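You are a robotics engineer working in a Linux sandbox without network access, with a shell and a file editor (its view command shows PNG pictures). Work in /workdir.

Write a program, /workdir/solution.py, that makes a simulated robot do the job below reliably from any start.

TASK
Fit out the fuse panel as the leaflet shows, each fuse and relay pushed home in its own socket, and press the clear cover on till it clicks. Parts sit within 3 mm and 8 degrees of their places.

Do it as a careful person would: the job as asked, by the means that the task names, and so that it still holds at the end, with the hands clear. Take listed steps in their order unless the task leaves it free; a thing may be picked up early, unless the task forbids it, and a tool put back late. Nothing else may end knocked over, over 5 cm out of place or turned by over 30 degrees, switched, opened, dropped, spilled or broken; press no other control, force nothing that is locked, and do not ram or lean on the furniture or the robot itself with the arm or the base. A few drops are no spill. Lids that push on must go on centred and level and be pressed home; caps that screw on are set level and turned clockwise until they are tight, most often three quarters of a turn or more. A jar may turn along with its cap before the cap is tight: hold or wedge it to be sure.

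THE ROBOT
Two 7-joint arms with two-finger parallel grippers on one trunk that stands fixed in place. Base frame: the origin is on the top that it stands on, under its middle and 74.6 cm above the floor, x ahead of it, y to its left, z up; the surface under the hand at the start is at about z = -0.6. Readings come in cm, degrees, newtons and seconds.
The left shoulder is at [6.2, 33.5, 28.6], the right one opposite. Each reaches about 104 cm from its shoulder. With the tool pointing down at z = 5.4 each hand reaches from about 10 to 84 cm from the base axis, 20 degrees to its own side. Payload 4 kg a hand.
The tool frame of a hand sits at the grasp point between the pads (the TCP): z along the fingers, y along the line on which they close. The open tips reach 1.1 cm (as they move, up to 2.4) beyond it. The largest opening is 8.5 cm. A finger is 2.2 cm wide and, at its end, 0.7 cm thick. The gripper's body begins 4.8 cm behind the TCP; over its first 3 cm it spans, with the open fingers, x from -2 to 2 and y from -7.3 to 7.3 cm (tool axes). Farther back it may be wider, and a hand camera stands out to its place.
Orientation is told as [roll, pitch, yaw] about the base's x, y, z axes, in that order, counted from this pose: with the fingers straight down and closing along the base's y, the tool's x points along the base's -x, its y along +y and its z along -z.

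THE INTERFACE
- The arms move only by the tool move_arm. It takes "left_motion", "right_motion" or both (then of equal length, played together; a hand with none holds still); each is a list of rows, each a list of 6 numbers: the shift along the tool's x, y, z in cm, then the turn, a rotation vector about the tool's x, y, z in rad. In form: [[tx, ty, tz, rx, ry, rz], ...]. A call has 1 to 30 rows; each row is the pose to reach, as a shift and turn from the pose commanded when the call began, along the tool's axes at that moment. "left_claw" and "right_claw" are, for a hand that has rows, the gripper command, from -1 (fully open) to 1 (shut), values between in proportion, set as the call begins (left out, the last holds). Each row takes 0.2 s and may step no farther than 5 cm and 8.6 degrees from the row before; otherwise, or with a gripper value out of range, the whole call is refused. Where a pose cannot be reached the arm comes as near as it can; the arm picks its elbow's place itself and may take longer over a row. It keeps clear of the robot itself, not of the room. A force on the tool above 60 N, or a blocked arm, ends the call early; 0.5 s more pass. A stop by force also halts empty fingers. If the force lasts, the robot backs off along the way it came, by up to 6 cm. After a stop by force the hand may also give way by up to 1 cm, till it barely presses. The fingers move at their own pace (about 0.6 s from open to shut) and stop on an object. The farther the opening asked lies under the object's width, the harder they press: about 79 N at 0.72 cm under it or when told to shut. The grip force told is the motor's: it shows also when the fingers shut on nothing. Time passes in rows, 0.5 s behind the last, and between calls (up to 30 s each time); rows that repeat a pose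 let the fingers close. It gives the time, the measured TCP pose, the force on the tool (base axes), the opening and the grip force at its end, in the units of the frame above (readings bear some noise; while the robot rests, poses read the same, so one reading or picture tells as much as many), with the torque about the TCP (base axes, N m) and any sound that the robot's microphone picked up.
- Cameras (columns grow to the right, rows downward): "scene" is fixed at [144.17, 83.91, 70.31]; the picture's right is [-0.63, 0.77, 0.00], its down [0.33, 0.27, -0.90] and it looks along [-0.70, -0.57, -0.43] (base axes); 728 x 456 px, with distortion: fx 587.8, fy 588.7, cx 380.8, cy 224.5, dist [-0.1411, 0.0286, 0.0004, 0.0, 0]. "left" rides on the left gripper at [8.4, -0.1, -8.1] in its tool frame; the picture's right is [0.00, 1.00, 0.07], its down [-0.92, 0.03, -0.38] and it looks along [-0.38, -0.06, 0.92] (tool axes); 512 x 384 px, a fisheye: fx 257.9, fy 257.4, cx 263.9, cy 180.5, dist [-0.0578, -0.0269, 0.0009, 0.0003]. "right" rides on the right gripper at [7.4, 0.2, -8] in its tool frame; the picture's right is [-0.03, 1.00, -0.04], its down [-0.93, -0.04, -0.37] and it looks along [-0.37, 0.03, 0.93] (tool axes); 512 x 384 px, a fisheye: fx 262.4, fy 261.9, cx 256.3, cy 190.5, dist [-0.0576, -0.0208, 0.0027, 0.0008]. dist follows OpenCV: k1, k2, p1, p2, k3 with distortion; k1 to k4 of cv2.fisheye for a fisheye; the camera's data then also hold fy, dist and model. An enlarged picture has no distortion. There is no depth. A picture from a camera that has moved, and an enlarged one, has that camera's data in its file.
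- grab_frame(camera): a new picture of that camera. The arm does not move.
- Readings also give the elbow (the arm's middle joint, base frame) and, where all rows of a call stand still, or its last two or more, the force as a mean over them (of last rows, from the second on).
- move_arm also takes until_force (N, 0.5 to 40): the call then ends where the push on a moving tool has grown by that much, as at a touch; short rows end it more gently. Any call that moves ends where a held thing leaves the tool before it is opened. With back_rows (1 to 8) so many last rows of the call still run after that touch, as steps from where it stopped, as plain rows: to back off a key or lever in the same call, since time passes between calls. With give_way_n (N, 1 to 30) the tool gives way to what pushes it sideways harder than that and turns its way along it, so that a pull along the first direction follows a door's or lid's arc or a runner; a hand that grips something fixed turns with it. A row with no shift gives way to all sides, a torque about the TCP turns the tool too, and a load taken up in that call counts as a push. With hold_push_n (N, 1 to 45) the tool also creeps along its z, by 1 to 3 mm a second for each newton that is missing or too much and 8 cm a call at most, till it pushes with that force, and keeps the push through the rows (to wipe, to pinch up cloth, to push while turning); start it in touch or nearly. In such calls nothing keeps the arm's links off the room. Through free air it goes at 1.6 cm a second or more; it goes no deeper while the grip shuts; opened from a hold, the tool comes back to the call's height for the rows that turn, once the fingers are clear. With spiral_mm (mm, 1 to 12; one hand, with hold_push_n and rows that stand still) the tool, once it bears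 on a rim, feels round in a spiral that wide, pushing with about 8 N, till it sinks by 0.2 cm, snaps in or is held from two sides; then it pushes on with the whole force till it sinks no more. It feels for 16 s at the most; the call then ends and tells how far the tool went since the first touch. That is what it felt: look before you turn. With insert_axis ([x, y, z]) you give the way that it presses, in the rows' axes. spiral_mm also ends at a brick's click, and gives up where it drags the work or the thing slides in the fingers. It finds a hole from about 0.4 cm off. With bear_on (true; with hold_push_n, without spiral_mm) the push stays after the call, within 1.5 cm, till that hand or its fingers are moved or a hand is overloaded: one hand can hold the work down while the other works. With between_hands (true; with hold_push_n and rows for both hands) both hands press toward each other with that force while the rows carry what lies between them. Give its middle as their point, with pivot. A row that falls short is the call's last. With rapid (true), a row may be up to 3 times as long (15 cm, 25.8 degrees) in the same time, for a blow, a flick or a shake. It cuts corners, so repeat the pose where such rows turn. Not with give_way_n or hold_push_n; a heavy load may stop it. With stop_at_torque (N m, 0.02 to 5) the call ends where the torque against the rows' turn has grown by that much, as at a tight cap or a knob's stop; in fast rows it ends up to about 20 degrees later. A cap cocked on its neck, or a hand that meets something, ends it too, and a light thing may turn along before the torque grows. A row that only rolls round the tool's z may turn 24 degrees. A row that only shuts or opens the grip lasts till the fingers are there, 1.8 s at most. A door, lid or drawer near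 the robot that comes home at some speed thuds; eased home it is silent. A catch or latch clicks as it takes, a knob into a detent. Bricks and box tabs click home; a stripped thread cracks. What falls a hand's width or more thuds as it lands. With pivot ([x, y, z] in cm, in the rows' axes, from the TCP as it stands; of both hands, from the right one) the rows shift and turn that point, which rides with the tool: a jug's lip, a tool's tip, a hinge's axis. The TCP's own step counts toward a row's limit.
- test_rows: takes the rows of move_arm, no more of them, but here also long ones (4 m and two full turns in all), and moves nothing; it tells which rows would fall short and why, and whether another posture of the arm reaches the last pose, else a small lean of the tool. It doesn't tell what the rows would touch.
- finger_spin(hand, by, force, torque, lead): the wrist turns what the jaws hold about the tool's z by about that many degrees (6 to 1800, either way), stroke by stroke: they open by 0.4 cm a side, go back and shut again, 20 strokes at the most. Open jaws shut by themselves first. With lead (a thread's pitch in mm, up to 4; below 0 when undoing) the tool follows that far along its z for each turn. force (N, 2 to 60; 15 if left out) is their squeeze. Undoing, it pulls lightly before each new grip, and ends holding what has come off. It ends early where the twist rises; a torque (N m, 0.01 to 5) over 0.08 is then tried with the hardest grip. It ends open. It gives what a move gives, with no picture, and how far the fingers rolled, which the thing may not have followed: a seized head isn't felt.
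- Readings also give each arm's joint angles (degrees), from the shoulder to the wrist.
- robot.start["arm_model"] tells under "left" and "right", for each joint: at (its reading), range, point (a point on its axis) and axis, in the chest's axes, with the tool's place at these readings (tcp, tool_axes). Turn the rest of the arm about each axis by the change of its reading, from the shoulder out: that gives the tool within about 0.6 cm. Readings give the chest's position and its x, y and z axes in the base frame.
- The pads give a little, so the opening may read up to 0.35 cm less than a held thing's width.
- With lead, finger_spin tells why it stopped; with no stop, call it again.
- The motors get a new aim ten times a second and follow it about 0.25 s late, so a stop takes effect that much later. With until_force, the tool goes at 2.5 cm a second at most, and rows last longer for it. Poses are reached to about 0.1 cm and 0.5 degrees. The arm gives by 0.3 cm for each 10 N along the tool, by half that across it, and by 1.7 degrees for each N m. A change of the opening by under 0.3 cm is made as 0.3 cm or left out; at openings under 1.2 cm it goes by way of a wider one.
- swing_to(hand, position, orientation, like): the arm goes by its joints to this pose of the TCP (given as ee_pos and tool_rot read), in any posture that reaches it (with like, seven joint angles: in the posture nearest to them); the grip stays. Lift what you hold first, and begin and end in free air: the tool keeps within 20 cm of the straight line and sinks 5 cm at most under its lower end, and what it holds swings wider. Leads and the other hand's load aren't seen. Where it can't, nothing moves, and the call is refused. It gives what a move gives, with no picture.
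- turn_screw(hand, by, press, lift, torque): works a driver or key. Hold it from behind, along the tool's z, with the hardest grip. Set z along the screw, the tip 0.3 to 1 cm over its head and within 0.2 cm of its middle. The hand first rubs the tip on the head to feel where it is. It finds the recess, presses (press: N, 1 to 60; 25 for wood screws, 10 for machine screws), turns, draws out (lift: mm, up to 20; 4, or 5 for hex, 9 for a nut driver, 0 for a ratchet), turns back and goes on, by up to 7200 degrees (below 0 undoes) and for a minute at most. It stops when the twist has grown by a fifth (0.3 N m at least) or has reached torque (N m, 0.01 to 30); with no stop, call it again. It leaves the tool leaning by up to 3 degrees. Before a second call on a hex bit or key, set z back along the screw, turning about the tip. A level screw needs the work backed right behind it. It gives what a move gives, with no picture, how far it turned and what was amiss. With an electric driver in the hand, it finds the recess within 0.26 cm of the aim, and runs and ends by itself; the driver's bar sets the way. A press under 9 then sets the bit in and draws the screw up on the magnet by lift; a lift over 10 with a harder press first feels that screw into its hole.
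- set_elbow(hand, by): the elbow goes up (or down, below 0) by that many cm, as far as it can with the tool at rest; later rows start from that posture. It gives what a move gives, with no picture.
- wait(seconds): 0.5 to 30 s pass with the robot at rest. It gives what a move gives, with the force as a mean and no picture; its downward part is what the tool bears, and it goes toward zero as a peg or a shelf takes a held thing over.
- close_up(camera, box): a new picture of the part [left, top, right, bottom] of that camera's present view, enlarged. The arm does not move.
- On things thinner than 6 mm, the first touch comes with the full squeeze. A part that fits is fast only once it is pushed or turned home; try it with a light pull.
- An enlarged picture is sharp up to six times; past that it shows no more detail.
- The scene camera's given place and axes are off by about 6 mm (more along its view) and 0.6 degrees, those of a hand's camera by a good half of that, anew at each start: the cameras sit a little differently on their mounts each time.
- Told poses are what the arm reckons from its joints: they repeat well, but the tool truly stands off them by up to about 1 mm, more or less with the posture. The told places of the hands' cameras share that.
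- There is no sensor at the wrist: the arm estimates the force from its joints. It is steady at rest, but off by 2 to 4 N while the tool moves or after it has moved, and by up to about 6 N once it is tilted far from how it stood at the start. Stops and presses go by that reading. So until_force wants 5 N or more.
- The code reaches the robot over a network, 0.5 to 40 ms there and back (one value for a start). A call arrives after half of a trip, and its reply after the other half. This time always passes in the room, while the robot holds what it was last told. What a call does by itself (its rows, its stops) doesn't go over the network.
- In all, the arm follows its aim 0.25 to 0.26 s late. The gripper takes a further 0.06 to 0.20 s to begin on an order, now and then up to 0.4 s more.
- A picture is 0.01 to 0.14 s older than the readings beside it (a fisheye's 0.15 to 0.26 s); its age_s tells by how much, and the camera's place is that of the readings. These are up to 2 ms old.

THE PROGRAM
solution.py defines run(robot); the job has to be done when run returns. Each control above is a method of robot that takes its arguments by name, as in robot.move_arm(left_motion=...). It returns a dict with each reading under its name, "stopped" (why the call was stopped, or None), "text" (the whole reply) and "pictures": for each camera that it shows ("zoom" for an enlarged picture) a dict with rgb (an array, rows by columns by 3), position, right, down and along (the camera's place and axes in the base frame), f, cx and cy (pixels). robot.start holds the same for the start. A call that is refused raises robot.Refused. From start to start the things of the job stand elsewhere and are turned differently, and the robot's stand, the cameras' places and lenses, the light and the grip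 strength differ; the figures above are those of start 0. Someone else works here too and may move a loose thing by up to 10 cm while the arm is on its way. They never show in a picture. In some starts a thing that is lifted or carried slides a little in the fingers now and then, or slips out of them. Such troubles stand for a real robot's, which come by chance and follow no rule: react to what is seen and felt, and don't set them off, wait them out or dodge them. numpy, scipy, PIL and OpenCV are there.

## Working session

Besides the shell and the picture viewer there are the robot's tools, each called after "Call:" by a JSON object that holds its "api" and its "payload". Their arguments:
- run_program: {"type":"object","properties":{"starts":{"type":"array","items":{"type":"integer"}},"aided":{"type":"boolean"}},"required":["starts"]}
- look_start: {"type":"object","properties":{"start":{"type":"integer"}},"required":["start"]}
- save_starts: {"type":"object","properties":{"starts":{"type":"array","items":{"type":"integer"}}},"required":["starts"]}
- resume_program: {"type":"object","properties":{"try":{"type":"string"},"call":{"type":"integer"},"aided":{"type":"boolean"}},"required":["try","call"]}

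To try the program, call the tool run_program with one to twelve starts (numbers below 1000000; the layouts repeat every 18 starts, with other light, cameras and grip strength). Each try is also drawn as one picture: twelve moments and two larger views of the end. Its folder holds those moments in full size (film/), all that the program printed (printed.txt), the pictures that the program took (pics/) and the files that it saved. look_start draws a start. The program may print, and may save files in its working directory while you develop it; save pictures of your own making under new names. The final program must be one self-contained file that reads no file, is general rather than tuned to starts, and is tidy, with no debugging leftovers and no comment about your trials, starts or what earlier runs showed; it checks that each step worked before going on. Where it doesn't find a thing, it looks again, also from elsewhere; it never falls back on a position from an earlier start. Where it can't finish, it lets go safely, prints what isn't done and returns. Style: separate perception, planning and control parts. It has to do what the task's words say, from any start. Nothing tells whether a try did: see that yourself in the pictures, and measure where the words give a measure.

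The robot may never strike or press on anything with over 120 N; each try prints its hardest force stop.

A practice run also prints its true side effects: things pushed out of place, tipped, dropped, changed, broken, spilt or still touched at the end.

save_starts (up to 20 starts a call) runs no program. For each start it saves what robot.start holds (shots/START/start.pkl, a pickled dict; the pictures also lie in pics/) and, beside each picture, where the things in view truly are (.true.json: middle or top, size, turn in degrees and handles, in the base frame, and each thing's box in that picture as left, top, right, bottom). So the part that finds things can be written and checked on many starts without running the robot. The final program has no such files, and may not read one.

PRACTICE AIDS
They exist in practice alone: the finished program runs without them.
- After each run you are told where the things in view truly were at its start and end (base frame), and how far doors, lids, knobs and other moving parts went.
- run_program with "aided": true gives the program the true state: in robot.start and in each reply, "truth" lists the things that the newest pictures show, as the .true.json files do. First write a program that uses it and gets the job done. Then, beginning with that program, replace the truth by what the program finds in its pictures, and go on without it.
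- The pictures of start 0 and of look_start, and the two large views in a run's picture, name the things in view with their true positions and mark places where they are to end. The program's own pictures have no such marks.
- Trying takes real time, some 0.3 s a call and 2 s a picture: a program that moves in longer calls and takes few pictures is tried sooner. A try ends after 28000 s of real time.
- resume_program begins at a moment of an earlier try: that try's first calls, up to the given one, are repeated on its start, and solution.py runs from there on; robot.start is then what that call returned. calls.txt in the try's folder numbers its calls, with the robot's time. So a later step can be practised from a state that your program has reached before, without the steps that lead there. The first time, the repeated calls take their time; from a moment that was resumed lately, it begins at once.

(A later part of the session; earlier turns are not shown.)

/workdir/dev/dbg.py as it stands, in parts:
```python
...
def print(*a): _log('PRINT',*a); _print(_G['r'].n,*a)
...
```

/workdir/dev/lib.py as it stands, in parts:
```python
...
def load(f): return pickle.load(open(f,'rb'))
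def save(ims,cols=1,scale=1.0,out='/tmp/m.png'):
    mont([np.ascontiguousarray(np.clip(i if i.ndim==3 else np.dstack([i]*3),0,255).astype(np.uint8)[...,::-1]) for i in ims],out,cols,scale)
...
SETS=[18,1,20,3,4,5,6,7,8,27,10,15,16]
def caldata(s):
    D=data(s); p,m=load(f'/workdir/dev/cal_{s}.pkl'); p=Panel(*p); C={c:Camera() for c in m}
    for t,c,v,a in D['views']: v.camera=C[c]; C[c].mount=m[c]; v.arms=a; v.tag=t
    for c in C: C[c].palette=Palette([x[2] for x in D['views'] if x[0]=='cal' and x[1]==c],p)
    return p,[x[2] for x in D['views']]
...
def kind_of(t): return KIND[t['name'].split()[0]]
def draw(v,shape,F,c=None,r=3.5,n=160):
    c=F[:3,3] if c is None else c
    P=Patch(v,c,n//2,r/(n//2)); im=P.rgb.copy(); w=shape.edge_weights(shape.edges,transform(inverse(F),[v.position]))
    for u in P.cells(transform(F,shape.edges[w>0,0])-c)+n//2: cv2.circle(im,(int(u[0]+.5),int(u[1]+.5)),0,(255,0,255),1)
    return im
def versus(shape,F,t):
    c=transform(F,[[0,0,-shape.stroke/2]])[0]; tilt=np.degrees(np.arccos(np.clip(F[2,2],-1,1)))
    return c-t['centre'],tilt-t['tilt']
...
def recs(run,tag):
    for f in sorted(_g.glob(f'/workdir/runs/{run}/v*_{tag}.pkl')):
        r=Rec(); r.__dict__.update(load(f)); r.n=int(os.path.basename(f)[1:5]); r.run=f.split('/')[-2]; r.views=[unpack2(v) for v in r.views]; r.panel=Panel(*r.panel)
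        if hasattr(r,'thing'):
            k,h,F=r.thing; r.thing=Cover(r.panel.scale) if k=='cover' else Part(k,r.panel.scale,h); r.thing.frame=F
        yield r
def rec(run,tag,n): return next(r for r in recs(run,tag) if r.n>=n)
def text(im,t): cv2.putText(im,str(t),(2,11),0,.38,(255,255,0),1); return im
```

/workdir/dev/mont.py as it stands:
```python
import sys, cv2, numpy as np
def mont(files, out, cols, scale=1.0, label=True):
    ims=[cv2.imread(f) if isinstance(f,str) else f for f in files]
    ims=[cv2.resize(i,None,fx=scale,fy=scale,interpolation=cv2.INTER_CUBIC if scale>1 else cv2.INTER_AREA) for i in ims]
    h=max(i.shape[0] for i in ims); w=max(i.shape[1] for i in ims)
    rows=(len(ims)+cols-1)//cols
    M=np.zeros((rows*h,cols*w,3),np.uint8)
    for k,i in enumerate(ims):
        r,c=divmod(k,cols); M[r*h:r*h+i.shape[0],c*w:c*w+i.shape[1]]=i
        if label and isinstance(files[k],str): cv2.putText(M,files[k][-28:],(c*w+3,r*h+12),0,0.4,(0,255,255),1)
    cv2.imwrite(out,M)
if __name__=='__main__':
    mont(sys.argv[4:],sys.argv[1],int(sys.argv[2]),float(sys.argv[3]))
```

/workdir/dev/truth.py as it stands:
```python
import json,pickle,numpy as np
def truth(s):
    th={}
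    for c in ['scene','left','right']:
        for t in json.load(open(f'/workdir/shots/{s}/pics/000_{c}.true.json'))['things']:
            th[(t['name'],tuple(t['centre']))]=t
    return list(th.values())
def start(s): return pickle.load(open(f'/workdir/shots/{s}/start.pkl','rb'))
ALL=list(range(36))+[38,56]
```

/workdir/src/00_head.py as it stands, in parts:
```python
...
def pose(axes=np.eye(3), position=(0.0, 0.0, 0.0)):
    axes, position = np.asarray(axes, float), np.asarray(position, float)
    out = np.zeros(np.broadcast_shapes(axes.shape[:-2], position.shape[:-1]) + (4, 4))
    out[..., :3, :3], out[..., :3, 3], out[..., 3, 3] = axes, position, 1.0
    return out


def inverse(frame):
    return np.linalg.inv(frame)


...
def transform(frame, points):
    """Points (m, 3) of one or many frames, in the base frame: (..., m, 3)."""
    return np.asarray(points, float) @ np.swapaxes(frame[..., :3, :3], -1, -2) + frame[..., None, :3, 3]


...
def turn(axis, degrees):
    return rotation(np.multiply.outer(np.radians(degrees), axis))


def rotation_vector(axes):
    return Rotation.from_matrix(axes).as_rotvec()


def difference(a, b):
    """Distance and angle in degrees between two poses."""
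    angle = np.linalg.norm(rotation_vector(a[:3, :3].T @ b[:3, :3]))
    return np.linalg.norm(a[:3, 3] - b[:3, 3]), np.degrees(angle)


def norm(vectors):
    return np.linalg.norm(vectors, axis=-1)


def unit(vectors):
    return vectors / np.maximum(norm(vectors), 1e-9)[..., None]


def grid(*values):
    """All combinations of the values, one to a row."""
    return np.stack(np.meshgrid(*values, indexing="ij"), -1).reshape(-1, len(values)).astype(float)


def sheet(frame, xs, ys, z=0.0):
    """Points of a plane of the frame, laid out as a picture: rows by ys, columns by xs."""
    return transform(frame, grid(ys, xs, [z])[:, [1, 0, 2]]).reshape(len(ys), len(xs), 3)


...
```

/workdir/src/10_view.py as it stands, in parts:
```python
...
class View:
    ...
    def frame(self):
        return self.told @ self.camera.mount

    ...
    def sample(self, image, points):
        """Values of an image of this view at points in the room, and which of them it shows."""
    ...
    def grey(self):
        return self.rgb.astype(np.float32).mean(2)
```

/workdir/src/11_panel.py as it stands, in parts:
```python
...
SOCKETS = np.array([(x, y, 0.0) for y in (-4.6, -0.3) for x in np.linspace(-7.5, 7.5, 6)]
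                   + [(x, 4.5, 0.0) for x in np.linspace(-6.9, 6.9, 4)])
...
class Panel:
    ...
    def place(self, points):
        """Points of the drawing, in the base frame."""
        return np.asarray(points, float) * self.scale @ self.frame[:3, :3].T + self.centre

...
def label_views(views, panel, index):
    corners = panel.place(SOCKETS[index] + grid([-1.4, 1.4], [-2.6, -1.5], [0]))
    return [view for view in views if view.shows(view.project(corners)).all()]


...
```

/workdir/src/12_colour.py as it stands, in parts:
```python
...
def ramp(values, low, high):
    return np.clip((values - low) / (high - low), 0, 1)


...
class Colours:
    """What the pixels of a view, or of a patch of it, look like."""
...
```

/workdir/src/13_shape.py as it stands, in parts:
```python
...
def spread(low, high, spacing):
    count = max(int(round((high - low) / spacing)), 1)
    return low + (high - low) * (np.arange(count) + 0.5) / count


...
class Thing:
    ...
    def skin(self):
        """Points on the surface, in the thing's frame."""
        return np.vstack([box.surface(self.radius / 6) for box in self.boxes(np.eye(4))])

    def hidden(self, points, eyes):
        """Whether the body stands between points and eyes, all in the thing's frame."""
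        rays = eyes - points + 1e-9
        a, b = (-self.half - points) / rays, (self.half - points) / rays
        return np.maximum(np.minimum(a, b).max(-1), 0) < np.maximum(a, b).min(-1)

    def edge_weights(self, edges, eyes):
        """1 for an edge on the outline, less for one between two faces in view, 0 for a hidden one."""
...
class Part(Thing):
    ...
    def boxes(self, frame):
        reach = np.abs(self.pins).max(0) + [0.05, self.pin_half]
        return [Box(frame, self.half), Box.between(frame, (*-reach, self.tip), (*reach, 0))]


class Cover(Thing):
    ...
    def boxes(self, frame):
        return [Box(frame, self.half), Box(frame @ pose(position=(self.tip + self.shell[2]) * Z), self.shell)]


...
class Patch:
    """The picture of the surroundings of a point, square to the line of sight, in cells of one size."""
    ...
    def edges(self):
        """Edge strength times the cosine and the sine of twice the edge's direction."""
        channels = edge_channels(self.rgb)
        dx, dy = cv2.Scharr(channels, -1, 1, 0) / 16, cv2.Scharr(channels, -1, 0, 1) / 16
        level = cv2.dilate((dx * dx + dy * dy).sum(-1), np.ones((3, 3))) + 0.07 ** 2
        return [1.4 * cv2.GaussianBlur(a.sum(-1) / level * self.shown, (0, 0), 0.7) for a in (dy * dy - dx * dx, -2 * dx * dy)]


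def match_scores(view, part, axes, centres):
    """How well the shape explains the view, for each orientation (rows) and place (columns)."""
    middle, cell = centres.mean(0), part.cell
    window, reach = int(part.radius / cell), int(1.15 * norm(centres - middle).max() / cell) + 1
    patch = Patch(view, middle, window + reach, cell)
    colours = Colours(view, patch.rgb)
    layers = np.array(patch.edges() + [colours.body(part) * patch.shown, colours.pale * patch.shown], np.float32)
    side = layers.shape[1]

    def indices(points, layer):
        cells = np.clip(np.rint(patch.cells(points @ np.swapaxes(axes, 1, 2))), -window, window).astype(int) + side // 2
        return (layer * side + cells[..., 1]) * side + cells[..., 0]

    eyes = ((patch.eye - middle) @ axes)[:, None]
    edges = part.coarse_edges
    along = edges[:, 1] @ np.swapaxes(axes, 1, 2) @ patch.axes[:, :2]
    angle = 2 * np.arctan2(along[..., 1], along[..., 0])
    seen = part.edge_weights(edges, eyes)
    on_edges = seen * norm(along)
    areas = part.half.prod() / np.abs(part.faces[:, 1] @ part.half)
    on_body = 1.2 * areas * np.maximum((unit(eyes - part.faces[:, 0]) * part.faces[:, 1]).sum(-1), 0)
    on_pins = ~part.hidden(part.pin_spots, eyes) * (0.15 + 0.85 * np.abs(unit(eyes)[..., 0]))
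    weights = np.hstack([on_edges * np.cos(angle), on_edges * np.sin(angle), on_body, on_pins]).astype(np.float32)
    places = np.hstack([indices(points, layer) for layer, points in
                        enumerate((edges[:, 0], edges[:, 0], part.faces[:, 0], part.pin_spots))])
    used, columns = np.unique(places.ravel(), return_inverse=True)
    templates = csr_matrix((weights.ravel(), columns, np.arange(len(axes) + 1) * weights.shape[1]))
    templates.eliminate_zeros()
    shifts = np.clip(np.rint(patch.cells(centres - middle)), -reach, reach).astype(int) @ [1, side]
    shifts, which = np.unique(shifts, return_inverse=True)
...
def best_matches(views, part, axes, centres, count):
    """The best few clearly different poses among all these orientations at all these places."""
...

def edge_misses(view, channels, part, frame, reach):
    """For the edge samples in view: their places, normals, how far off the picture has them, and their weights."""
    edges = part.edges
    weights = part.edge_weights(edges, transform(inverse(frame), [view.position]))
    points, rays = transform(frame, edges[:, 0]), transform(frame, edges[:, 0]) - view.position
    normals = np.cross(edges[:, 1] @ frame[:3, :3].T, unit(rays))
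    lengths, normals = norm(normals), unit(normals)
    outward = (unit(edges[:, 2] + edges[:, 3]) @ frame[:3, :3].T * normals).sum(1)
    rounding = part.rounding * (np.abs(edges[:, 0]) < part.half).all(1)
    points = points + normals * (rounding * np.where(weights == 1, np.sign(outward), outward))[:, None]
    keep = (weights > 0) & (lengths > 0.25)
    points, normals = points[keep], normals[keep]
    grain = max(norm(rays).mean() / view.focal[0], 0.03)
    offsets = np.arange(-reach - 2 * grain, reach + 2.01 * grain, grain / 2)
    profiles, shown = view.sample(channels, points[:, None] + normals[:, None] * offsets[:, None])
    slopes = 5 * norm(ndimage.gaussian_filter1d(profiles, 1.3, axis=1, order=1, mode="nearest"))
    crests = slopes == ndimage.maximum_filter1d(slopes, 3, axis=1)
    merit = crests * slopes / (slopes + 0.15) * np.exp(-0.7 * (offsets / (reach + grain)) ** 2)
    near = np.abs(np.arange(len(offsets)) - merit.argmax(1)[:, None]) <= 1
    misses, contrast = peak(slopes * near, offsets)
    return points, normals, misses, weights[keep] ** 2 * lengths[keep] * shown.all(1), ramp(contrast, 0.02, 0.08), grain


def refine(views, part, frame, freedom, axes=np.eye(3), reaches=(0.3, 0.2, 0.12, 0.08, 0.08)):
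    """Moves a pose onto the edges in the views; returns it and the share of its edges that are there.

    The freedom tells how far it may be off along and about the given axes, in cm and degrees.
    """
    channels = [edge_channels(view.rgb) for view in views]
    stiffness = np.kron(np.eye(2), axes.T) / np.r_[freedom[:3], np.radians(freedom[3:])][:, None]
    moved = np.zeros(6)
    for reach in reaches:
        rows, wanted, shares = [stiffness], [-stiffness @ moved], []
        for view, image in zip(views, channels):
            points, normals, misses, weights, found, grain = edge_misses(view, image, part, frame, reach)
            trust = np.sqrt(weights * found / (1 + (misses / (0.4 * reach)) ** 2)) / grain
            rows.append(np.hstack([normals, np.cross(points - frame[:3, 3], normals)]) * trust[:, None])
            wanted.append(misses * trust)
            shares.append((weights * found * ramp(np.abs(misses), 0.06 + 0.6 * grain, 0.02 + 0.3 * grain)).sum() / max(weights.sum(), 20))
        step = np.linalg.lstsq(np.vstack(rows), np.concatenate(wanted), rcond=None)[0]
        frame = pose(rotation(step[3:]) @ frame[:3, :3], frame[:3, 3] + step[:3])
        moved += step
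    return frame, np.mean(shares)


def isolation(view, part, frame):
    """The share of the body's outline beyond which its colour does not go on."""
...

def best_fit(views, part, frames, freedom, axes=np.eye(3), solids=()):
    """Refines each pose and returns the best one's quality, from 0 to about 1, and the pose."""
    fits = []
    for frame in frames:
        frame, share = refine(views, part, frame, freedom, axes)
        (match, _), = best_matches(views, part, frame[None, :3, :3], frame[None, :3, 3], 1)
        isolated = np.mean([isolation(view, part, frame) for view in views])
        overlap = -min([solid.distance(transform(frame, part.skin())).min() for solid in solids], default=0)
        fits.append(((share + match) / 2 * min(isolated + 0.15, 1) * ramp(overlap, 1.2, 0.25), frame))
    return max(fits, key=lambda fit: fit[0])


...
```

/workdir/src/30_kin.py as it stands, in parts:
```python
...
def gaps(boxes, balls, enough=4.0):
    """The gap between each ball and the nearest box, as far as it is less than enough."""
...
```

View /tmp/m.png

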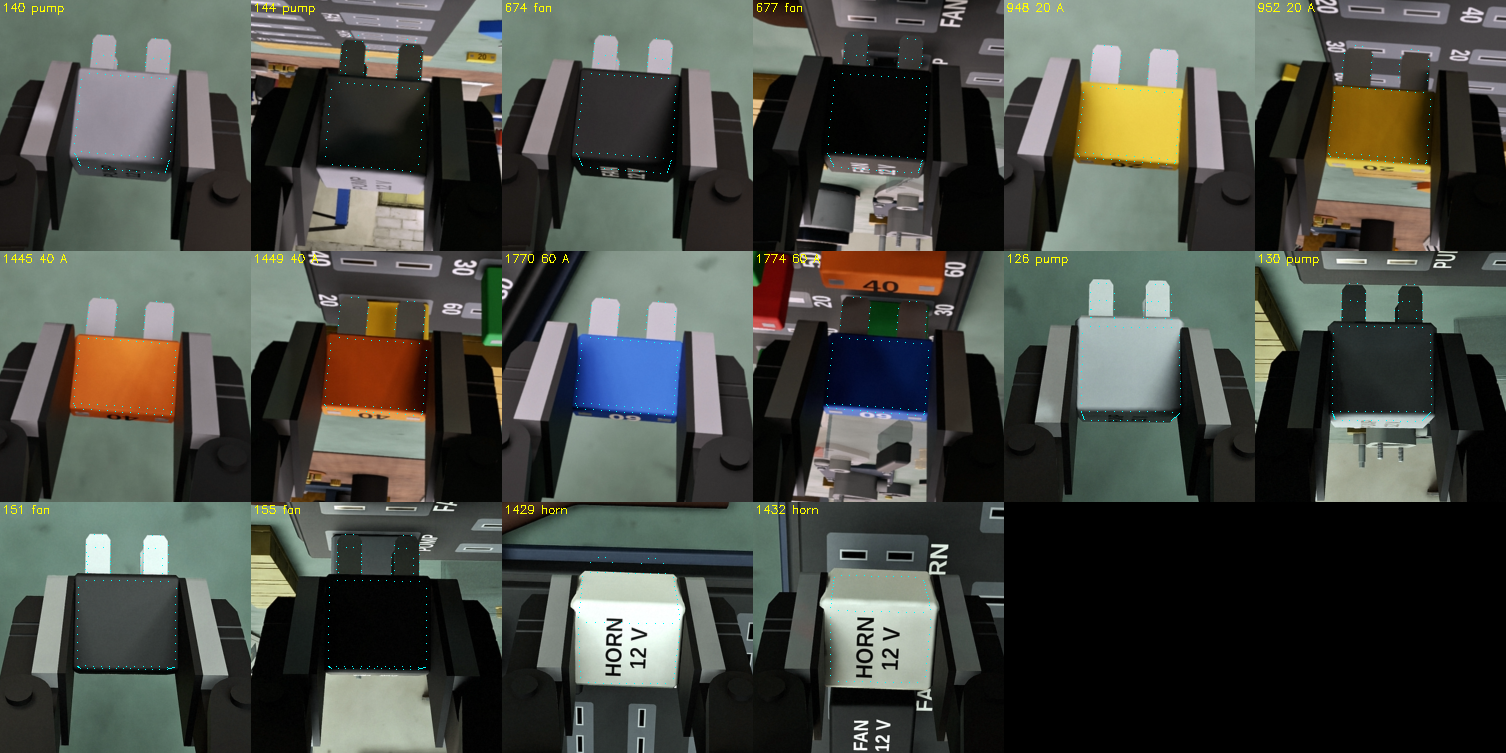

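```bash
cd /workdir && awk '/^[0-9]/{n=$1} /^##/{print n,$0}' runs/014_start0/log.txt | sed 's/## //' | awk '$1>=95 && $1<=560' | grep -v "did not snap" | cut -c1-130 | head -90
```

```text
100 plan pump [67.7 14.5  0.5] left insert y tilt 55 cost 15
103 look pump q0.71 dtip[0.   0.02 0.03] rot[-0.1 -0.  -0. ] vs pump d[-0.   -0.04  0.04] tilt 90/90
108 hand pump q0.72 dtip[-0.33 -0.01 -0.47] rot[  0.4 -20.2  -0.1] vs pump d[ 0.42  0.24 -0.77] tilt 110/91
108 PRINT pump: it sits awkwardly in the fingers
115 plan pump [64.2 18.7  0.5] left insert y tilt 55 cost 13
117 look pump q0.69 dtip[ 0.   -1.07  1.35] rot[-23.1  -0.   -0. ] vs pump d[-0.02 -0.01  0.04] tilt 90/90
117 PRINT pump: it lies a little differently
117 plan pump [63.3 17.9  0.5] left insert y tilt 50 cost 15
120 look pump q0.67 dtip[ 0.   -0.    0.03] rot[-0.6 -0.   0. ] vs pump d[-0.05  0.    0.04] tilt 90/90
125 hand pump q0.69 dtip[ 0.03  0.03 -0.1 ] rot[ 0.3 -0.5 -0.1] vs pump d[-0.   -0.09  0.1 ] tilt 91/90
129 hand pump q0.48 dtip[-0.03  0.01  0.03] rot[-0.4  0.1  0.1] vs pump d[-0.08 -0.05  0.04] tilt 1/1
132 tip pump [ 0.06  0.05 -0.39] 
136 socket pump q0.70 dtip[-0.04 -0.03  0.02] rot[-0.7  4.8  0.2] vs pump d[-0.01 -0.07  0.03] tilt 5/6
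141 home pump -0.07 heard: snap
143 plan fan [ 79.9 -24.2   0.5] left insert y tilt 45 cost 14
145 look fan q0.71 dtip[ 0.    0.02 -0.02] rot[ 0.1 -0.   0. ] vs fan d[-0.03 -0.05  0.04] tilt 90/90
150 hand fan q0.70 dtip[-0.    0.01 -0.01] rot[ 0.1 -0.1 -0. ] vs fan d[-0.03  0.   -0.02] tilt 90/90
154 hand fan q0.61 dtip[ 0.05  0.01 -0.02] rot[-0.5 -1.5  0.1] vs fan d[-0.01 -0.03 -0.06] tilt 2/0
157 tip fan [ 0.06  0.06 -0.39] 
161 socket fan q0.29 dtip[0.26 0.03 0.15] rot[ 0.5 -4.1  2.3] vs fan d[-0.05 -0.1   0.16] tilt 4/7
161 PRINT fan: it does not stand in its socket
178 inspect fan q0.23 3 [ 65.1 -19.4   0.7] vs fan d[-0.51  0.05  0.23] tilt 90/90 0
187 inspect fan q0.05 3 [30.   1.5  0.5] vs thirty d[12.91  3.42  0.74] tilt 90/90 0
205 inspect fan q0.32 3 [59.9 -5.7  4.7] vs pump d[-0.14  0.91  0.85] tilt 5/0 0
205 inspect fan q0.51 0 [ 57.8 -30.    0.5] vs fan d[ -8.2  -10.62   0.04] tilt 90/90 0
255 inspect fan q0.02 3 [  1.8 -13.4   0.5] vs thirty d[ -9.34 -13.67   0.74] tilt 90/90 0
255 inspect fan q0.50 0 [-10.5 -36.8   0.5] vs fifty d[-36.82 -16.34   0.74] tilt 90/90 0
255 PRINT fan: it is nowhere to be seen
255 plan fan [ 66.3 -20.2   0.5] left relocate y tilt 20 cost 6
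263 look fan q0.75 dtip[ 0.   -0.01  0.  ] rot[ 0. -0. -0.] vs fan d[-0.01  0.01  0.04] tilt 90/90
268 hand fan q0.65 dtip[-0.21  0.03 -0.56] rot[ -0.5 -20.    0.1] vs fan d[-0.63  0.28 -0.74] tilt 110/90
271 PRINT fan: a swing fell short: stopped (left hand): the held thing left the tool; the commanded pose is now the measured one
271 PRINT Laying it down: it has slipped out of the fingers
271 PRINT Laying it down: it has slipped out of the fingers
290 inspect fan q0.53 3 [58.1  1.7  3.8] vs fan d[-0.09 -0.09 -0.01] tilt 91/90 0
290 plan fan [58.1  1.7  3.8] left insert y tilt 46 cost 17
295 look fan q0.45 dtip[-0.    0.05 -0.  ] rot[-0.1  0.1  0. ] vs fan d[-0.06 -0.05 -0.01] tilt 91/90
300 hand fan q0.59 dtip[-0.02  0.01 -0.02] rot[ 0.4  0.2 -0.1] vs fan d[-0.04 -0.02  0.04] tilt 91/90
304 hand fan q0.58 dtip[ 0.06  0.01 -0.07] rot[-0.3 -1.9  0.2] vs fan d[-0.15 -0.01  0.04] tilt 0/0
307 tip fan [-0.23  0.24  2.37] 
308 hand fan q0.58 dtip[-0.02 -0.    0.  ] rot[-0.5 -0.2  0.2] vs fan d[-0.1  -0.09 -0.01] tilt 1/2
311 tip fan [0.05 0.18 2.39] 
312 hand fan q0.58 dtip[-0.02  0.01 -0.03] rot[-0.3 -0.   0.2] vs fan d[-0.16 -0.1  -0.02] tilt 1/2
315 tip fan [-0.32  0.13  2.39] 
315 PRINT fan: it did not find its socket
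316 PRINT Laying it down: a swing was refused: it found no way there; nothing moved
316 PRINT Laying it down: a swing was refused: it found no way there; nothing moved
335 inspect fan q0.42 3 [55.9 -6.1  6.3] vs fan d[ 0.05  0.25 -0.95] tilt 32/0 0
355 inspect fan q0.48 3 [55.7 -6.4  5.2] vs fan d[0.35 0.04 1.5 ] tilt 33/0 0
364 inspect fan q0.33 3 [58.3 -4.9  4.9] vs pump d[-1.63  1.2   1.43] tilt 67/0 0
364 inspect fan q0.51 0 [ 57.8 -30.    0.5] vs twenty d[ 10.78 -13.83   0.74] tilt 90/90 0
414 inspect fan q0.44 3 [ 55.5 -10.1   3.3] vs horn d[3.51 0.07 1.66] tilt 2/0 0
423 inspect fan q0.47 3 [55.7 -6.2  5.5] vs fan d[0.15 0.19 1.75] tilt 20/0 0
433 inspect fan q0.46 3 [ 63.1 -26.4   3.7] vs twenty d[16.08 -9.72  3.34] tilt 12/90 0
433 PRINT fan: it is nowhere to be seen
478 inspect fan q0.34 3 [ -8.5 -33.6   0.7] vs fifty d[-34.46 -13.66   0.93] tilt 90/90 0
478 inspect fan q0.51 0 [-10.6 -36.7   0.5] vs fifty d[-36.89 -16.15   0.74] tilt 90/90 0
478 PRINT fan: it is nowhere to be seen
527 inspect fan q0.39 3 [ -7.7 -35.7   3.8] vs fifty d[-33.01 -15.2    4.19] tilt 110/90 0
538 inspect fan q0.48 3 [ 61.6 -26.2   5.1] vs twenty d[14.79 -9.43  4.77] tilt 15/90 0
538 PRINT fan: it is nowhere to be seen
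```

```bash
cd /workdir/dev && cat t24.py | cut -c1-240; ls scene_*.pkl; cat > t30.py <<'E'
from lib import *
ims=[]
for run in ('014_start1','014_start0'):
  for r in recs(run,'inspect'):
    if r.n>140: break
    if r.thing.kind in('pump','horn'):
      for v in r.views[:2]:
        P=Patch(v,r.F[:3,3],90,.028); ims.append(text(P.rgb.copy(),f'{r.n} {r.thing.kind}'))
        s=np.linspace(-1.5,1.5,181); g=v.sample(v.grey(),sheet(r.F,s,-s,r.thing.half[2]))[0]; ims.append(g*120/np.median(g))
save(ims,8)
E
python t30.py
```

```text
from lib import *
L=[l+' A' for l in '50 20 30 60 40 20 30 40 20 50 30 60'.split()]+'pump fan horn fan cover'.split()
ims=[]
for s in map(int,sys.argv[2:]):
    p,V=caldata(s); W=[v for v in V if v.tag=='wide']; T=truth(s); t0=time.time()
    C=find_things(W,p); P=choose_parts(C,L); o=[]; t1=time.time()
    for q in P:
        if q.kind=='cover': continue
        t=min(T,key=lambda t:norm(q.centre-t['centre'])); d,dt=versus(q,q.frame,t)
        if norm(d)>.3 or abs(dt)>5 or (q.kind!=kind_of(t) and {q.kind,kind_of(t)}!={'pump','horn'}): o.append(f'{q.kind}/{kind_of(t)} q{q.quality:.2f} d{norm(d):.2f} t{dt:.0f}')
    S=p.boxes()+[b for q in P for b in q.boxes(q.frame)]+robot_stand([Kinematics(start(s),a).shoulder for a in('left','right')]); R=find_racks(W,p,S); rel=Relief(W,p,S+R)
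    print(s,len(C),len(P),o,[r.half[:2].round(1).tolist() for r in R],f'{t1-t0:.0f}s {time.time()-t1:.0f}s',flush=True)
    pickle.dump((P,R,rel),open(f'scene_{s}.pkl','wb'))
    level=pose(p.frame[:3,:3],[*p.centre[:2],p.bench]); G=sheet(level,np.arange(-75,75,.3),np.arange(-60,60,.3)); M=[]
    for v in W:
        o,m=v.sample(v.rgb,G); o=o.astype(np.float32); o[~m]=np.nan; M.append(o)
    im=np.nan_to_num(np.nanmedian(M,0)); H=cv2.resize(rel.heights,im.shape[1::-1],interpolation=0)
    for h,c in ((0,(255,0,0)),(12,(255,255,0)),(23,(0,0,255))): m=H>h; im[m&~ndimage.binary_erosion(m)]=c
    for r in R: m=r.distance(G)<0; im[m&~ndimage.binary_erosion(m)]=(255,0,255)
    ims.append(im[::-1])
save(ims,3,out=sys.argv[1])
scene_1.pkl
scene_10.pkl
scene_15.pkl
scene_16.pkl
scene_18.pkl
scene_20.pkl
scene_27.pkl
scene_3.pkl
scene_4.pkl
scene_5.pkl
scene_6.pkl
scene_7.pkl
scene_8.pkl
```

View /tmp/m.png

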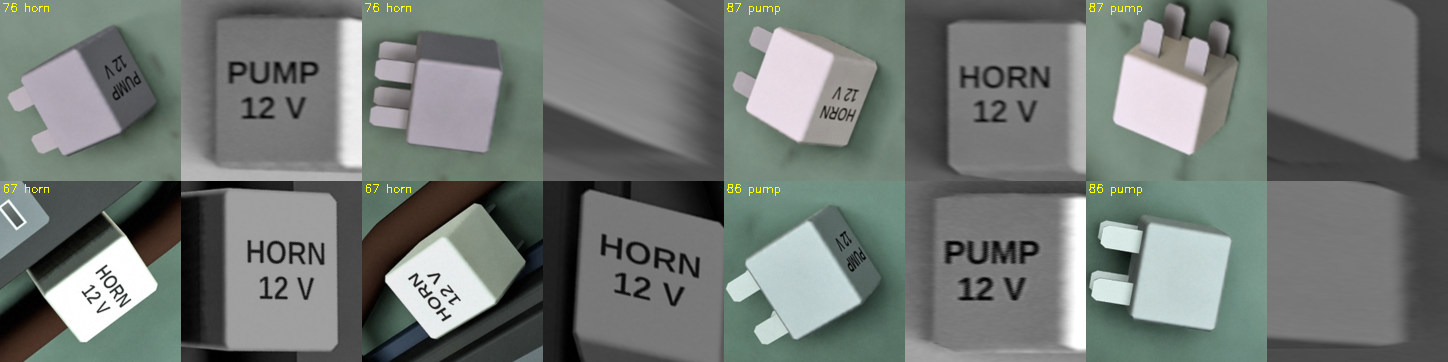

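```bash
cd /workdir/dev && cat > t31.py <<'E'
from lib import *
def top_tone(views,t):
    up=t.frame[2,:3]; k=abs(up).argmax(); n=np.eye(3)[k]*np.sign(up[k])
    pts=transform(t.frame,t.faces[t.faces[:,1]@n>.5,0]); out=[]
    for v in views:
        rgb,sh=v.sample(v.rgb,pts)
        if sh.all():
            c=Colours(v,rgb); out.append(np.r_[np.median(c.light),np.median(c.chroma,0)])
    out=np.array(out); return np.r_[np.percentile(out[:,0],[50,80]),np.median(out[:,1:],0)]
for s in SETS:
    p,V=caldata(s); W=[v for v in V if v.tag=='wide']; T=truth(s); P,R,rel=load(f'scene_{s}.pkl'); o={}
    for q in P:
        if q.kind in('pump','horn'):
            t=min(T,key=lambda t:norm(q.centre-t['centre'])); o[kind_of(t)]=(top_tone(W,q).round(2),t['tilt'])
    print(s,'pump',*o['pump'],'horn',*o['horn'])
def word(view,frame,xs,ys): return view.sample(view.grey(),sheet(frame,xs,ys))[0]
L=[l+' A' for l in '50 20 30 60 40 20 30 40 20 50 30 60'.split()]+'pump fan horn fan cover'.split()
ims=[]
for run in ('014_start1','014_start0'):
  pv=rec(run,'panel',0); p=pv.panel
  for r in recs(run,'inspect'):
    if r.n>140: break
    if r.thing.kind not in('pump','horn'): continue
    s=np.arange(-1.6,1.61,.025)*p.scale; v=r.views[0]; g=v.sample(v.grey(),sheet(r.F,s,-s,r.thing.half[2]))[0]
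    for kx,ky in ((.66,.66),(.68,.68),(.7,.7),(.72,.72),(.74,.74),(.7,.62),(.7,.78)):
      o=[]
      for k in('pump','horn'):
        i=L.index(k); w=label_views(pv.views,p,i)[0]
        t=w.sample(w.grey(),p.place(sheet(pose(position=SOCKETS[i]-2.02*Y),np.arange(-.9,.91,.025)/kx,-np.arange(-.25,.26,.025)/ky)))[0]
        o.append(max(-cv2.matchTemplate(np.rot90(g,q).copy(),t,cv2.TM_CCOEFF_NORMED).min() for q in range(4)))
      print(np.round(o,2),end=' ')
    print()
E
python t31.py
```

```text
18 pump [0.2  0.21 0.   0.  ] 90 horn [ 0.32  0.32  0.02 -0.01] 0
1 pump [ 0.28  0.29 -0.01  0.03] 90 horn [ 0.46  0.48 -0.01  0.02] 90
20 pump [ 0.38  0.42 -0.01  0.03] 90 horn [ 0.39  0.41 -0.02  0.02] 68
3 pump [ 0.37  0.46 -0.02  0.04] 90 horn [ 0.53  0.58 -0.03  0.  ] 90
4 pump [ 0.34  0.35 -0.01  0.01] 90 horn [0.39 0.48 0.02 0.05] 90
5 pump [ 0.33  0.34 -0.    0.03] 90 horn [0.52 0.6  0.03 0.01] 90
6 pump [ 0.36  0.43 -0.    0.02] 90 horn [ 0.6   0.6   0.01 -0.01] 90
7 pump [0.33 0.34 0.   0.01] 90 horn [0.34 0.34 0.07 0.  ] 90
8 pump [ 0.21  0.24 -0.02  0.02] 90 horn [ 0.43  0.44 -0.02  0.03] 90
27 pump [ 0.23  0.26  0.04 -0.03] 90 horn [ 0.46  0.51  0.09 -0.07] 90
10 pump [ 0.2   0.2  -0.01  0.  ] 90 horn [ 0.36  0.41  0.   -0.03] 90
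15 pump [ 0.3   0.32 -0.02  0.05] 90 horn [ 0.4   0.43 -0.03  0.11] 90
16 pump [ 0.44  0.44 -0.    0.01] 90 horn [ 0.46  0.48  0.05 -0.05] 90
[0.68 0.49] [0.81 0.49] [0.91 0.51] [0.95 0.52] [0.91 0.5 ] [0.85 0.48] [0.87 0.46] 
[0.47 0.71] [0.51 0.86] [0.53 0.94] [0.52 0.92] [0.48 0.81] [0.51 0.86] [0.49 0.9 ] 
[0.42 0.41] [0.42 0.34] [0.39 0.36] [0.36 0.36] [0.36 0.35] [0.38 0.38] [0.37 0.33] 
[0.66 0.47] [0.8  0.47] [0.91 0.49] [0.94 0.52] [0.9 0.5] [0.82 0.45] [0.88 0.45] 
```

```bash
cd /workdir/dev && cat > t32.py <<'E'
from lib import *
H=[]
for run in ('014_start1','014_start0'):
  prev=None
  for r in recs(run,'hand'):
    if r.n>3000: break
    r.first=prev is None or r.n-prev.n>12
    r.grip=inverse(r.ref)@r.tool if r.first else prev.grip
    F=r.tool@inverse(r.grip); c=transform(F,[[0,0,-r.thing.stroke/2]])[0]; t=min(r.truth,key=lambda t:norm(c-t['centre']))
    r.err=(t['centre']-c)@F[:3,:3]; r.dt=t['tilt']-np.degrees(np.arccos(np.clip(F[2,2],-1,1))); r.F0=F
    prev=r; H.append(r)
if __name__=='__main__':
  for name,sel in (('fuse lift',lambda r:r.thing.is_fuse and r.first),('fuse sock',lambda r:r.thing.is_fuse and not r.first),('relay lift',lambda r:not r.thing.is_fuse and r.first),('relay sock',lambda r:not r.thing.is_fuse and not r.first)):
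    A=[]
    for r in filter(sel,H):
        if norm(r.err)>.6 or abs(r.dt)>5: print('  skip',r.run,r.n,r.thing.kind,r.err,round(r.dt)); continue
        Fa,sa=refine(r.views,r.thing,r.F0,(.03,.03,.03,.3,.3,.3),r.tool[:3,:3],(.2,.12,.08,.08))
        Fb,sb=refine(r.views,r.thing,r.F0,(.5,.05,.5,.5,10,.5),r.tool[:3,:3])
        o=[sa,sb]
        for F in (Fa,Fb):
            D=inverse(r.F0)@F; o+=[*(transform(D,[r.thing.tip*Z])[0]-r.thing.tip*Z)[[0,2]],np.degrees(rotation_vector(D[:3,:3]))[1]]
        A.append(o+[*r.err[[0,2]]])
    print(name,len(A)); print(np.percentile(A,[0,10,50,90,100],axis=0).round(2))
E
python t32.py
```

```text
fuse lift 103
[[ 0.75  0.83 -0.04 -0.1  -0.22 -0.42 -0.3  -4.46 -0.19 -0.19]
 [ 0.8   0.86 -0.01 -0.05 -0.13 -0.18 -0.11 -3.33 -0.15 -0.11]
 [ 0.86  0.89  0.   -0.   -0.05 -0.08 -0.01 -1.32 -0.02  0.03]
 [ 0.91  0.95  0.02  0.05  0.12  0.14  0.08  1.83  0.18  0.21]
 [ 0.94  0.98  0.03  0.08  0.13  0.22  0.36  2.51  0.23  0.28]]
fuse sock 27
[[  0.69   0.77  -0.04  -0.06  -0.13  -0.4   -0.16 -13.49  -0.17  -0.11]
 [  0.79   0.86  -0.03  -0.04  -0.09  -0.28  -0.11  -6.02  -0.1   -0.08]
 [  0.84   0.91  -0.01  -0.    -0.02  -0.06  -0.02  -1.22  -0.06  -0.03]
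 [  0.89   0.93   0.01   0.06   0.06   0.08   0.05   2.25   0.16   0.21]
 [  0.92   0.99   0.03   0.07   0.15   0.4    0.15   4.27   0.18   0.25]]
  skip 014_start0 1429 horn [-0.187  0.064 -0.074] -15
relay lift 29
[[ 0.71  0.71 -0.04 -0.1  -0.39 -0.24 -0.29 -3.39 -0.19 -0.22]
 [ 0.75  0.77 -0.02 -0.02 -0.16 -0.13 -0.09 -0.51 -0.12 -0.08]
 [ 0.79  0.85  0.    0.03  0.04  0.07  0.05 -0.1   0.13  0.12]
 [ 0.85  0.87  0.01  0.05  0.13  0.16  0.09  0.97  0.2   0.19]
 [ 0.86  0.9   0.02  0.06  0.32  0.18  0.11  3.2   0.23  0.22]]
  skip 014_start0 1432 horn [-0.185 -0.013 -0.029] -6
relay sock 10
[[ 0.73  0.83 -0.02 -0.08 -0.47 -0.32 -0.42 -4.8  -0.2  -0.13]
 [ 0.74  0.85 -0.01 -0.07 -0.36 -0.21 -0.21 -4.3  -0.15 -0.11]
 [ 0.82  0.87  0.   -0.05 -0.08 -0.07 -0.13 -2.12 -0.08  0.03]
 [ 0.85  0.89  0.01 -0.01  0.09  0.03  0.    1.36  0.19  0.13]
 [ 0.87  0.91  0.02  0.02  0.15  0.04  0.02  2.63  0.2   0.15]]
```

```bash
cd /workdir/dev && cat > t33.py <<'E'
from t32 import *
def fih(views,part,tool,grip):
    frame=tool@inverse(grip)
    def fit(frame,freedom):
        frame,share=refine(views,part,frame,freedom,tool[:3,:3]); return share,frame
    taken=fit(frame,(.03,.03,.03,.3,.3,.3))
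    free=(.5,.05,.5,.5,5,.5)
    starts=[frame]
    if taken[0]<.72:
        starts+=[pose(turn(tool[:3,1],a)@frame[:3,:3],frame[:3,3]+tool[:3,:3]@(x,0,z)) for a,x,z in grid((-20,0,20),(-.5,0,.5),(-.5,0,.5))]
    slid=max((fit(f,free) for f in starts),key=lambda f:f[0]-.002*difference(f[1],frame)[1])
    return (*slid,1) if slid[0]>taken[0]+.1 else (*taken,0)
rng=np.random.default_rng(1)
S=[r for r in H if not r.first and abs(r.dt)<5][::2]
for name,(a,x,z) in dict(none=(0,0,0),rot8=(8,0,0),rot18=(18,0,0),x3=(0,.3,0),z3=(0,0,.3),z7=(0,0,.7),mix=(10,.3,.3)).items():
    o=[]; t0=time.time()
    for r in S:
        s=rng.choice([-1,1],3); F=r.F0@pose(turn(Y,a*s[0]),(x*s[1],0,z*s[2]))
        q,G,mode=fih(r.views,r.thing,r.tool,inverse(F)@r.tool); D=inverse(r.F0)@G
        o.append([q,mode,*abs(transform(D,[r.thing.tip*Z])[0]-r.thing.tip*Z)[[0,2]],difference(G,r.F0)[1]])
    o=np.array(o); print(name,'mean',o.mean(0).round(2),'minq',o[:,0].min().round(2),'max',o[:,2:].max(0).round(2),f'{(time.time()-t0)/len(S):.1f}s')
E
python t33.py
```

```text
none mean [0.87 0.16 0.04 0.06 0.83] minq 0.71 max [0.28 0.19 4.23] 0.0s
rot8 mean [0.85 0.37 0.26 0.06 6.22] minq 0.73 max [ 0.33  0.26 11.11] 0.1s
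rot18 mean [ 0.84  0.47  0.47  0.14 15.69] minq 0.72 max [ 0.73  0.56 37.05] 0.2s
x3 mean [0.88 0.37 0.23 0.09 3.23] minq 0.77 max [ 0.31  0.16 19.59] 0.1s
z3 mean [0.86 0.63 0.12 0.14 3.26] minq 0.74 max [ 0.35  0.31 17.51] 0.2s
z7 mean [0.86 0.79 0.13 0.25 3.16] minq 0.73 max [ 0.76  0.92 16.14] 0.3s
mix mean [0.85 0.63 0.27 0.17 8.35] minq 0.72 max [ 1.76  0.52 27.44] 0.2s
```

```bash
cd /workdir/dev && python - <<'E'
from lib import *
for s in sorted(ALL,key=lambda s:(s%18,s)):
    T=truth(s); z=np.median([t['foot_top_z'][0] for t in T])
    o=[f"{kind_of(t)} t{t['tilt']} +{t['foot_top_z'][0]-z:.1f}..{t['foot_top_z'][1]-z:.1f}" for t in T if abs(t['tilt']-90)>2 or t['foot_top_z'][0]-z>.15 or (t['foot_top_z'][1]-z>(1.15 if 'fuse' in t['name'] else 2.65))]
    if o or len(T)!=16: print(s%18,s,len(T),o)
E
```

```text
0 0 16 ['50 A t106 +0.0..2.1', 'horn t0 +0.0..3.4']
0 18 16 ['50 A t106 +0.0..2.1', 'horn t0 +0.0..3.4']
1 1 16 ['20 A t98 +0.0..1.2', '20 A t90 +0.7..1.5']
1 19 16 ['20 A t98 +0.0..1.2', '20 A t90 +0.7..1.5']
2 2 16 ['50 A t106 +0.0..2.2']
2 20 16 ['50 A t106 +0.0..2.2', 'horn t68 +-0.4..3.1']
2 38 16 ['50 A t106 +0.0..2.2']
2 56 16 ['50 A t106 +0.0..2.2']
3 3 16 ['30 A t112 +0.0..1.9']
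3 21 16 ['30 A t98 +0.0..1.2']
5 5 16 ['30 A t90 +0.0..1.9', '60 A t114 +0.0..2.1']
5 23 16 ['30 A t90 +0.0..1.9', '60 A t112 +0.0..2.1']
6 6 16 ['20 A t99 +0.0..1.3']
6 24 16 ['20 A t99 +0.0..1.3']
7 7 16 ['40 A t99 +0.0..1.3']
7 25 16 ['40 A t99 +0.0..1.2']
8 8 16 ['30 A t90 +0.0..1.6']
8 26 16 ['30 A t90 +0.0..1.6']
9 9 16 ['20 A t49 +-0.4..3.4', '50 A t100 +0.0..1.4', 'horn t90 +0.0..3.1']
9 27 16 ['20 A t48 +-0.3..3.3', '50 A t99 +0.0..1.4', 'horn t90 +0.0..3.1']
10 10 16 ['fan t90 +0.7..3.0']
10 28 16 ['fan t90 +0.7..3.0']
14 14 16 ['20 A t113 +0.0..2.2']
14 32 16 ['20 A t113 +0.0..2.2']
15 15 16 ['30 A t102 +0.0..2.4', '20 A t0 +0.5..3.9']
15 33 16 ['30 A t102 +0.0..2.3', '20 A t0 +0.5..3.9']
16 16 16 ['30 A t51 +-0.3..2.3', 'fan t98 +0.0..3.2']
16 34 16 ['30 A t51 +-0.3..2.3', 'fan t98 +0.0..3.2']
17 17 16 ['40 A t77 +-0.2..2.0']
17 35 16 ['40 A t77 +-0.2..2.0']
```

```bash
cd /workdir && python - <<'E'
import re
p='src/13_shape.py'; s=open(p).read()
s=s.replace('''def match_scores(view, part, axes, centres):''','''def unhidden(points, eye, solids):
    """Whether the points are in view past solids that stand close to them."""
    rays = points + np.multiply.outer([0.1, 0.4, 0.8, 1.3, 1.9, 2.6, 3.5, 4.5], unit(eye - points))
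    return gaps(solids, np.concatenate([rays, 0 * rays[..., :1]], -1), 0.1).min(0) > -0.03


def match_scores(view, part, axes, centres, solids=()):''')
s=s.replace('''    seen = part.edge_weights(edges, eyes)
''','''    seen = part.edge_weights(edges, eyes) * in_view(edges[:, 0])
''')
s=s.replace('''    eyes = ((patch.eye - middle) @ axes)[:, None]
''','''    def in_view(points):
        return unhidden(middle + points @ np.swapaxes(axes, 1, 2), patch.eye, solids) if solids else 1

    eyes = ((patch.eye - middle) @ axes)[:, None]
''')
s=s.replace('''    areas = part.half.prod() / np.abs(part.faces[:, 1] @ part.half)
''','''    areas = part.half.prod() / np.abs(part.faces[:, 1] @ part.half) * in_view(part.faces[:, 0])
''')
s=s.replace('''    on_pins = ~part.hidden(part.pin_spots, eyes) * (''','''    on_pins = ~part.hidden(part.pin_spots, eyes) * in_view(part.pin_spots) * (''')
s=s.replace('def edge_misses(view, channels, part, frame, reach):','def edge_misses(view, channels, part, frame, reach, solids):')
s=s.replace('keep = (weights > 0) & (lengths > 0.25)','keep = (weights > 0) & (lengths > 0.25) & unhidden(points, view.position, solids)')
s=s.replace('def refine(views, part, frame, freedom, axes=np.eye(3), reaches=(0.3, 0.2, 0.12, 0.08, 0.08)):','def refine(views, part, frame, freedom, axes=np.eye(3), solids=()):')
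s=s.replace('    for reach in reaches:','    for reach in (0.3, 0.2, 0.12, 0.08, 0.08):')
s=s.replace('edge_misses(view, image, part, frame, reach)','edge_misses(view, image, part, frame, reach, solids)')
a=s.index('def best_fit(')
s=s[:a]+'''def print_agreement(views, part, frame):
    """The share of the faces in view that look as they should: the top printed, the others plain."""
    spots = grid(*[np.linspace(-0.6, 0.6, 13)] * 2)
    plane = np.c_[spots, np.ones(len(spots))]
    agreements, weights = [0.5], [0.1]
    for view, normal in itertools.product(views, np.vstack([np.eye(3), -np.eye(3)])):
        points = transform(frame, (normal + spots @ np.eye(3)[normal == 0]) * part.half)
        facing = unit(view.position - points.mean(0)) @ frame[:3, :3] @ normal
        if facing > 0.25:
            logs = np.log(view.sample(view.rgb, points)[0].mean(-1) + 20)
            printed = ramp(np.std(logs - plane @ np.linalg.lstsq(plane, logs, rcond=None)[0]), 0.03, 0.09)
            agreements.append(printed if normal[2] > 0 else 1 - printed)
            weights.append(facing)
    return np.average(agreements, weights=weights)


def best_fit(views, part, frames, freedom, solids=()):
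    """Refines each pose and returns the best one's quality, from 0 to about 1, and the pose."""
    fits = []
    solids = [solid for solid in solids if solid.distance(frames[0][:3, 3]) < part.radius + 4]
    for frame in frames:
        frame, share = refine(views, part, frame, freedom, solids=solids)
        match = np.mean([match_scores(view, part, frame[None, :3, :3], frame[None, :3, 3], solids) for view in views])
        isolated = np.mean([isolation(view, part, frame) for view in views])
        overlap = -min([solid.distance(transform(frame, part.skin())).min() for solid in solids], default=0)
        printing = 1 if part.kind == "cover" else 0.75 + 0.27 * print_agreement(views, part, frame)
        fits.append(((share + match) / 2 * min(isolated + 0.15, 1) * ramp(overlap, 1.2, 0.25) * printing, frame))
    return max(fits, key=lambda fit: fit[0])


def all_orientations(step_deg=13):
    """Evenly spread orientations, without the half turn about z that leaves a part the same."""
    count = int(41253 / step_deg ** 2)
    tilts = turn(Z, 137.508 * np.arange(count)) @ turn(Y, np.degrees(np.arccos(np.linspace(1, -1, count))))
    return (tilts[:, None] @ turn(Z, spread(0, 180, step_deg))).reshape(-1, 3, 3)


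def look_alikes(part, frame):
    """The poses in which the body fills about the same room, with the pins on any side."""
    turns = Rotation.create_group("O").as_matrix()
    turns = turns[(np.abs(np.abs(turns) @ part.half - part.half).max(1) < 0.25) & (turns[..., 0].sum(1) > 0)]
    return frame @ pose(turns)


def fit_lying(views, part, spot, level, solids, reach=1.2):
    """The best pose of a thing that lies squarely at a level near a spot."""
    steps, frames = np.arange(-reach, reach + 0.01, 0.125), []
    yaws = turn(Z, spread(0, 360, min(6, 30 / part.radius)))
    for rest in part.rests:
        centres = grid(spot[0] + steps, spot[1] + steps, [level + rest[2, 3]])
        frames += [frame for _, frame in best_matches(views, part, yaws @ rest[:3, :3], centres, 2)]
    return best_fit(views, part, frames, (1, 1, 0.004, 0.1, 0.1, 20), solids)


def fit_anyhow(views, part, spot, solids, reach=1.4):
    """The best pose of a part that may stand or lean in any way near a spot."""
    offsets, freedom = grid(*[np.arange(-reach, reach + 0.01, 0.2)] * 3), (1, 1, 0.5, 20, 20, 20)
    matches = best_matches(views, part, all_orientations(), spot + offsets[norm(offsets) < 1.15 * reach], 10)
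    _, frame = best_fit(views, part, [frame for _, frame in matches], freedom, solids)
    return best_fit(views, part, look_alikes(part, frame), freedom, solids)


def fit_in_hand(views, part, tool, grip):
    """The share of a held thing's edges that are seen, and its pose; it may have slid or turned between the pads.

    A turn, or a shift along the line of sight, hardly shows, so it is believed only where it is large.
    """
    frame, closing = tool @ inverse(grip), tool[:3, 1]
    across = unit(np.cross(closing, frame[:3, 3] - views[0].position))
    axes = np.stack([across, closing, np.cross(across, closing)], -1)

    def best(shifts, turns_deg, freedom):
        fits = [refine(views, part, pose(turn(closing, degrees) @ frame[:3, :3], frame[:3, 3] + shift * across), freedom, axes)
                for shift, degrees in grid(shifts, turns_deg)]
        return max(fits, key=lambda fit: fit[1] - np.dot(difference(fit[0], frame), (0.06, 0.002)))[::-1]

    straight = best((0, -0.45, 0.45), [0], (0.3, 0.03, 0.02, 0.3, 0.3, 0.3))
    turned = best((0, -0.45, 0.45), (0, -14, 14), (0.3, 0.03, 0.2, 0.3, 5, 0.3))
    distance, degrees = difference(straight[1], turned[1])
    return turned if turned[0] > straight[0] + 0.1 and (distance > 0.3 or degrees > 7) else straight
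'''
open(p,'w').write(s)
E
cat > dev/t34.py <<'E'
from lib import *
ims=[]
for run in ('014_start0','014_start1'):
  for r in recs(run,'inspect'):
    if r.n>300 or not r.views: continue
    t=min(r.truth,key=lambda t:norm(r.F[:3,3]-t['centre']))
    if norm(r.F[:3,3]-t['centre'])>2: continue
    t0=time.time(); S=r.panel.boxes()
    a=fit_lying(r.views,r.thing,r.F[:3,3],r.panel.bench,S); b=fit_anyhow(r.views,r.thing,r.F[:3,3],S)
    print(r.n,r.thing.kind,kind_of(t),t['tilt'],f'{a[0]:.2f} {b[0]:.2f}',*versus(r.thing,b[1],t),f'{time.time()-t0:.0f}s')
    if t['tilt']!=90: ims+=[draw(v,r.thing,b[1],n=200) for v in r.views]
save(ims,6)
E
cd dev && python t34.py
```

```text
67 horn horn 0 0.30 0.52 [ 0.012 -0.144  0.039] 9.300707149624985 2s
76 50 A 50 A 106 0.36 0.71 [-0.056  0.009  0.059] 0.8908271658963827 1s
86 pump pump 90 0.69 0.70 [-0.024 -0.067  0.013] 0.9068769650298805 2s
180 fan fan 90 0.72 0.72 [-0.015 -0.01   0.042] 0.23242838352645379 2s
207 fan pump 0 0.00 0.33 [-0.253  0.899  0.867] 3.127380363081463 2s
292 fan fan 90 0.00 0.53 [-0.091 -0.09  -0.003] 0.8959647758528462 2s
63 20 A 20 A 90 0.23 0.65 [ 0.033  0.141 -0.022] 1.4382683312831404 1s
76 horn pump 90 0.68 0.71 [ 0.     0.07  -0.088] 0.4920316422818445 2s
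87 pump horn 90 0.57 0.61 [-0.019  0.009 -0.077] 1.9362294411163674 2s
96 20 A 20 A 98 0.40 0.72 [-0.018  0.008 -0.09 ] 0.8884567383934296 1s
173 pump pump 1 0.00 0.48 [ 0.069  0.038 -0.149] 0.9536870158139579 2s
211 pump pump 1 0.00 0.51 [ 0.081  0.011 -0.087] -0.4652518256332768 2s
270 pump pump 1 0.00 0.44 [ 0.02   0.029 -0.098] 0.3144879234354778 2s
```

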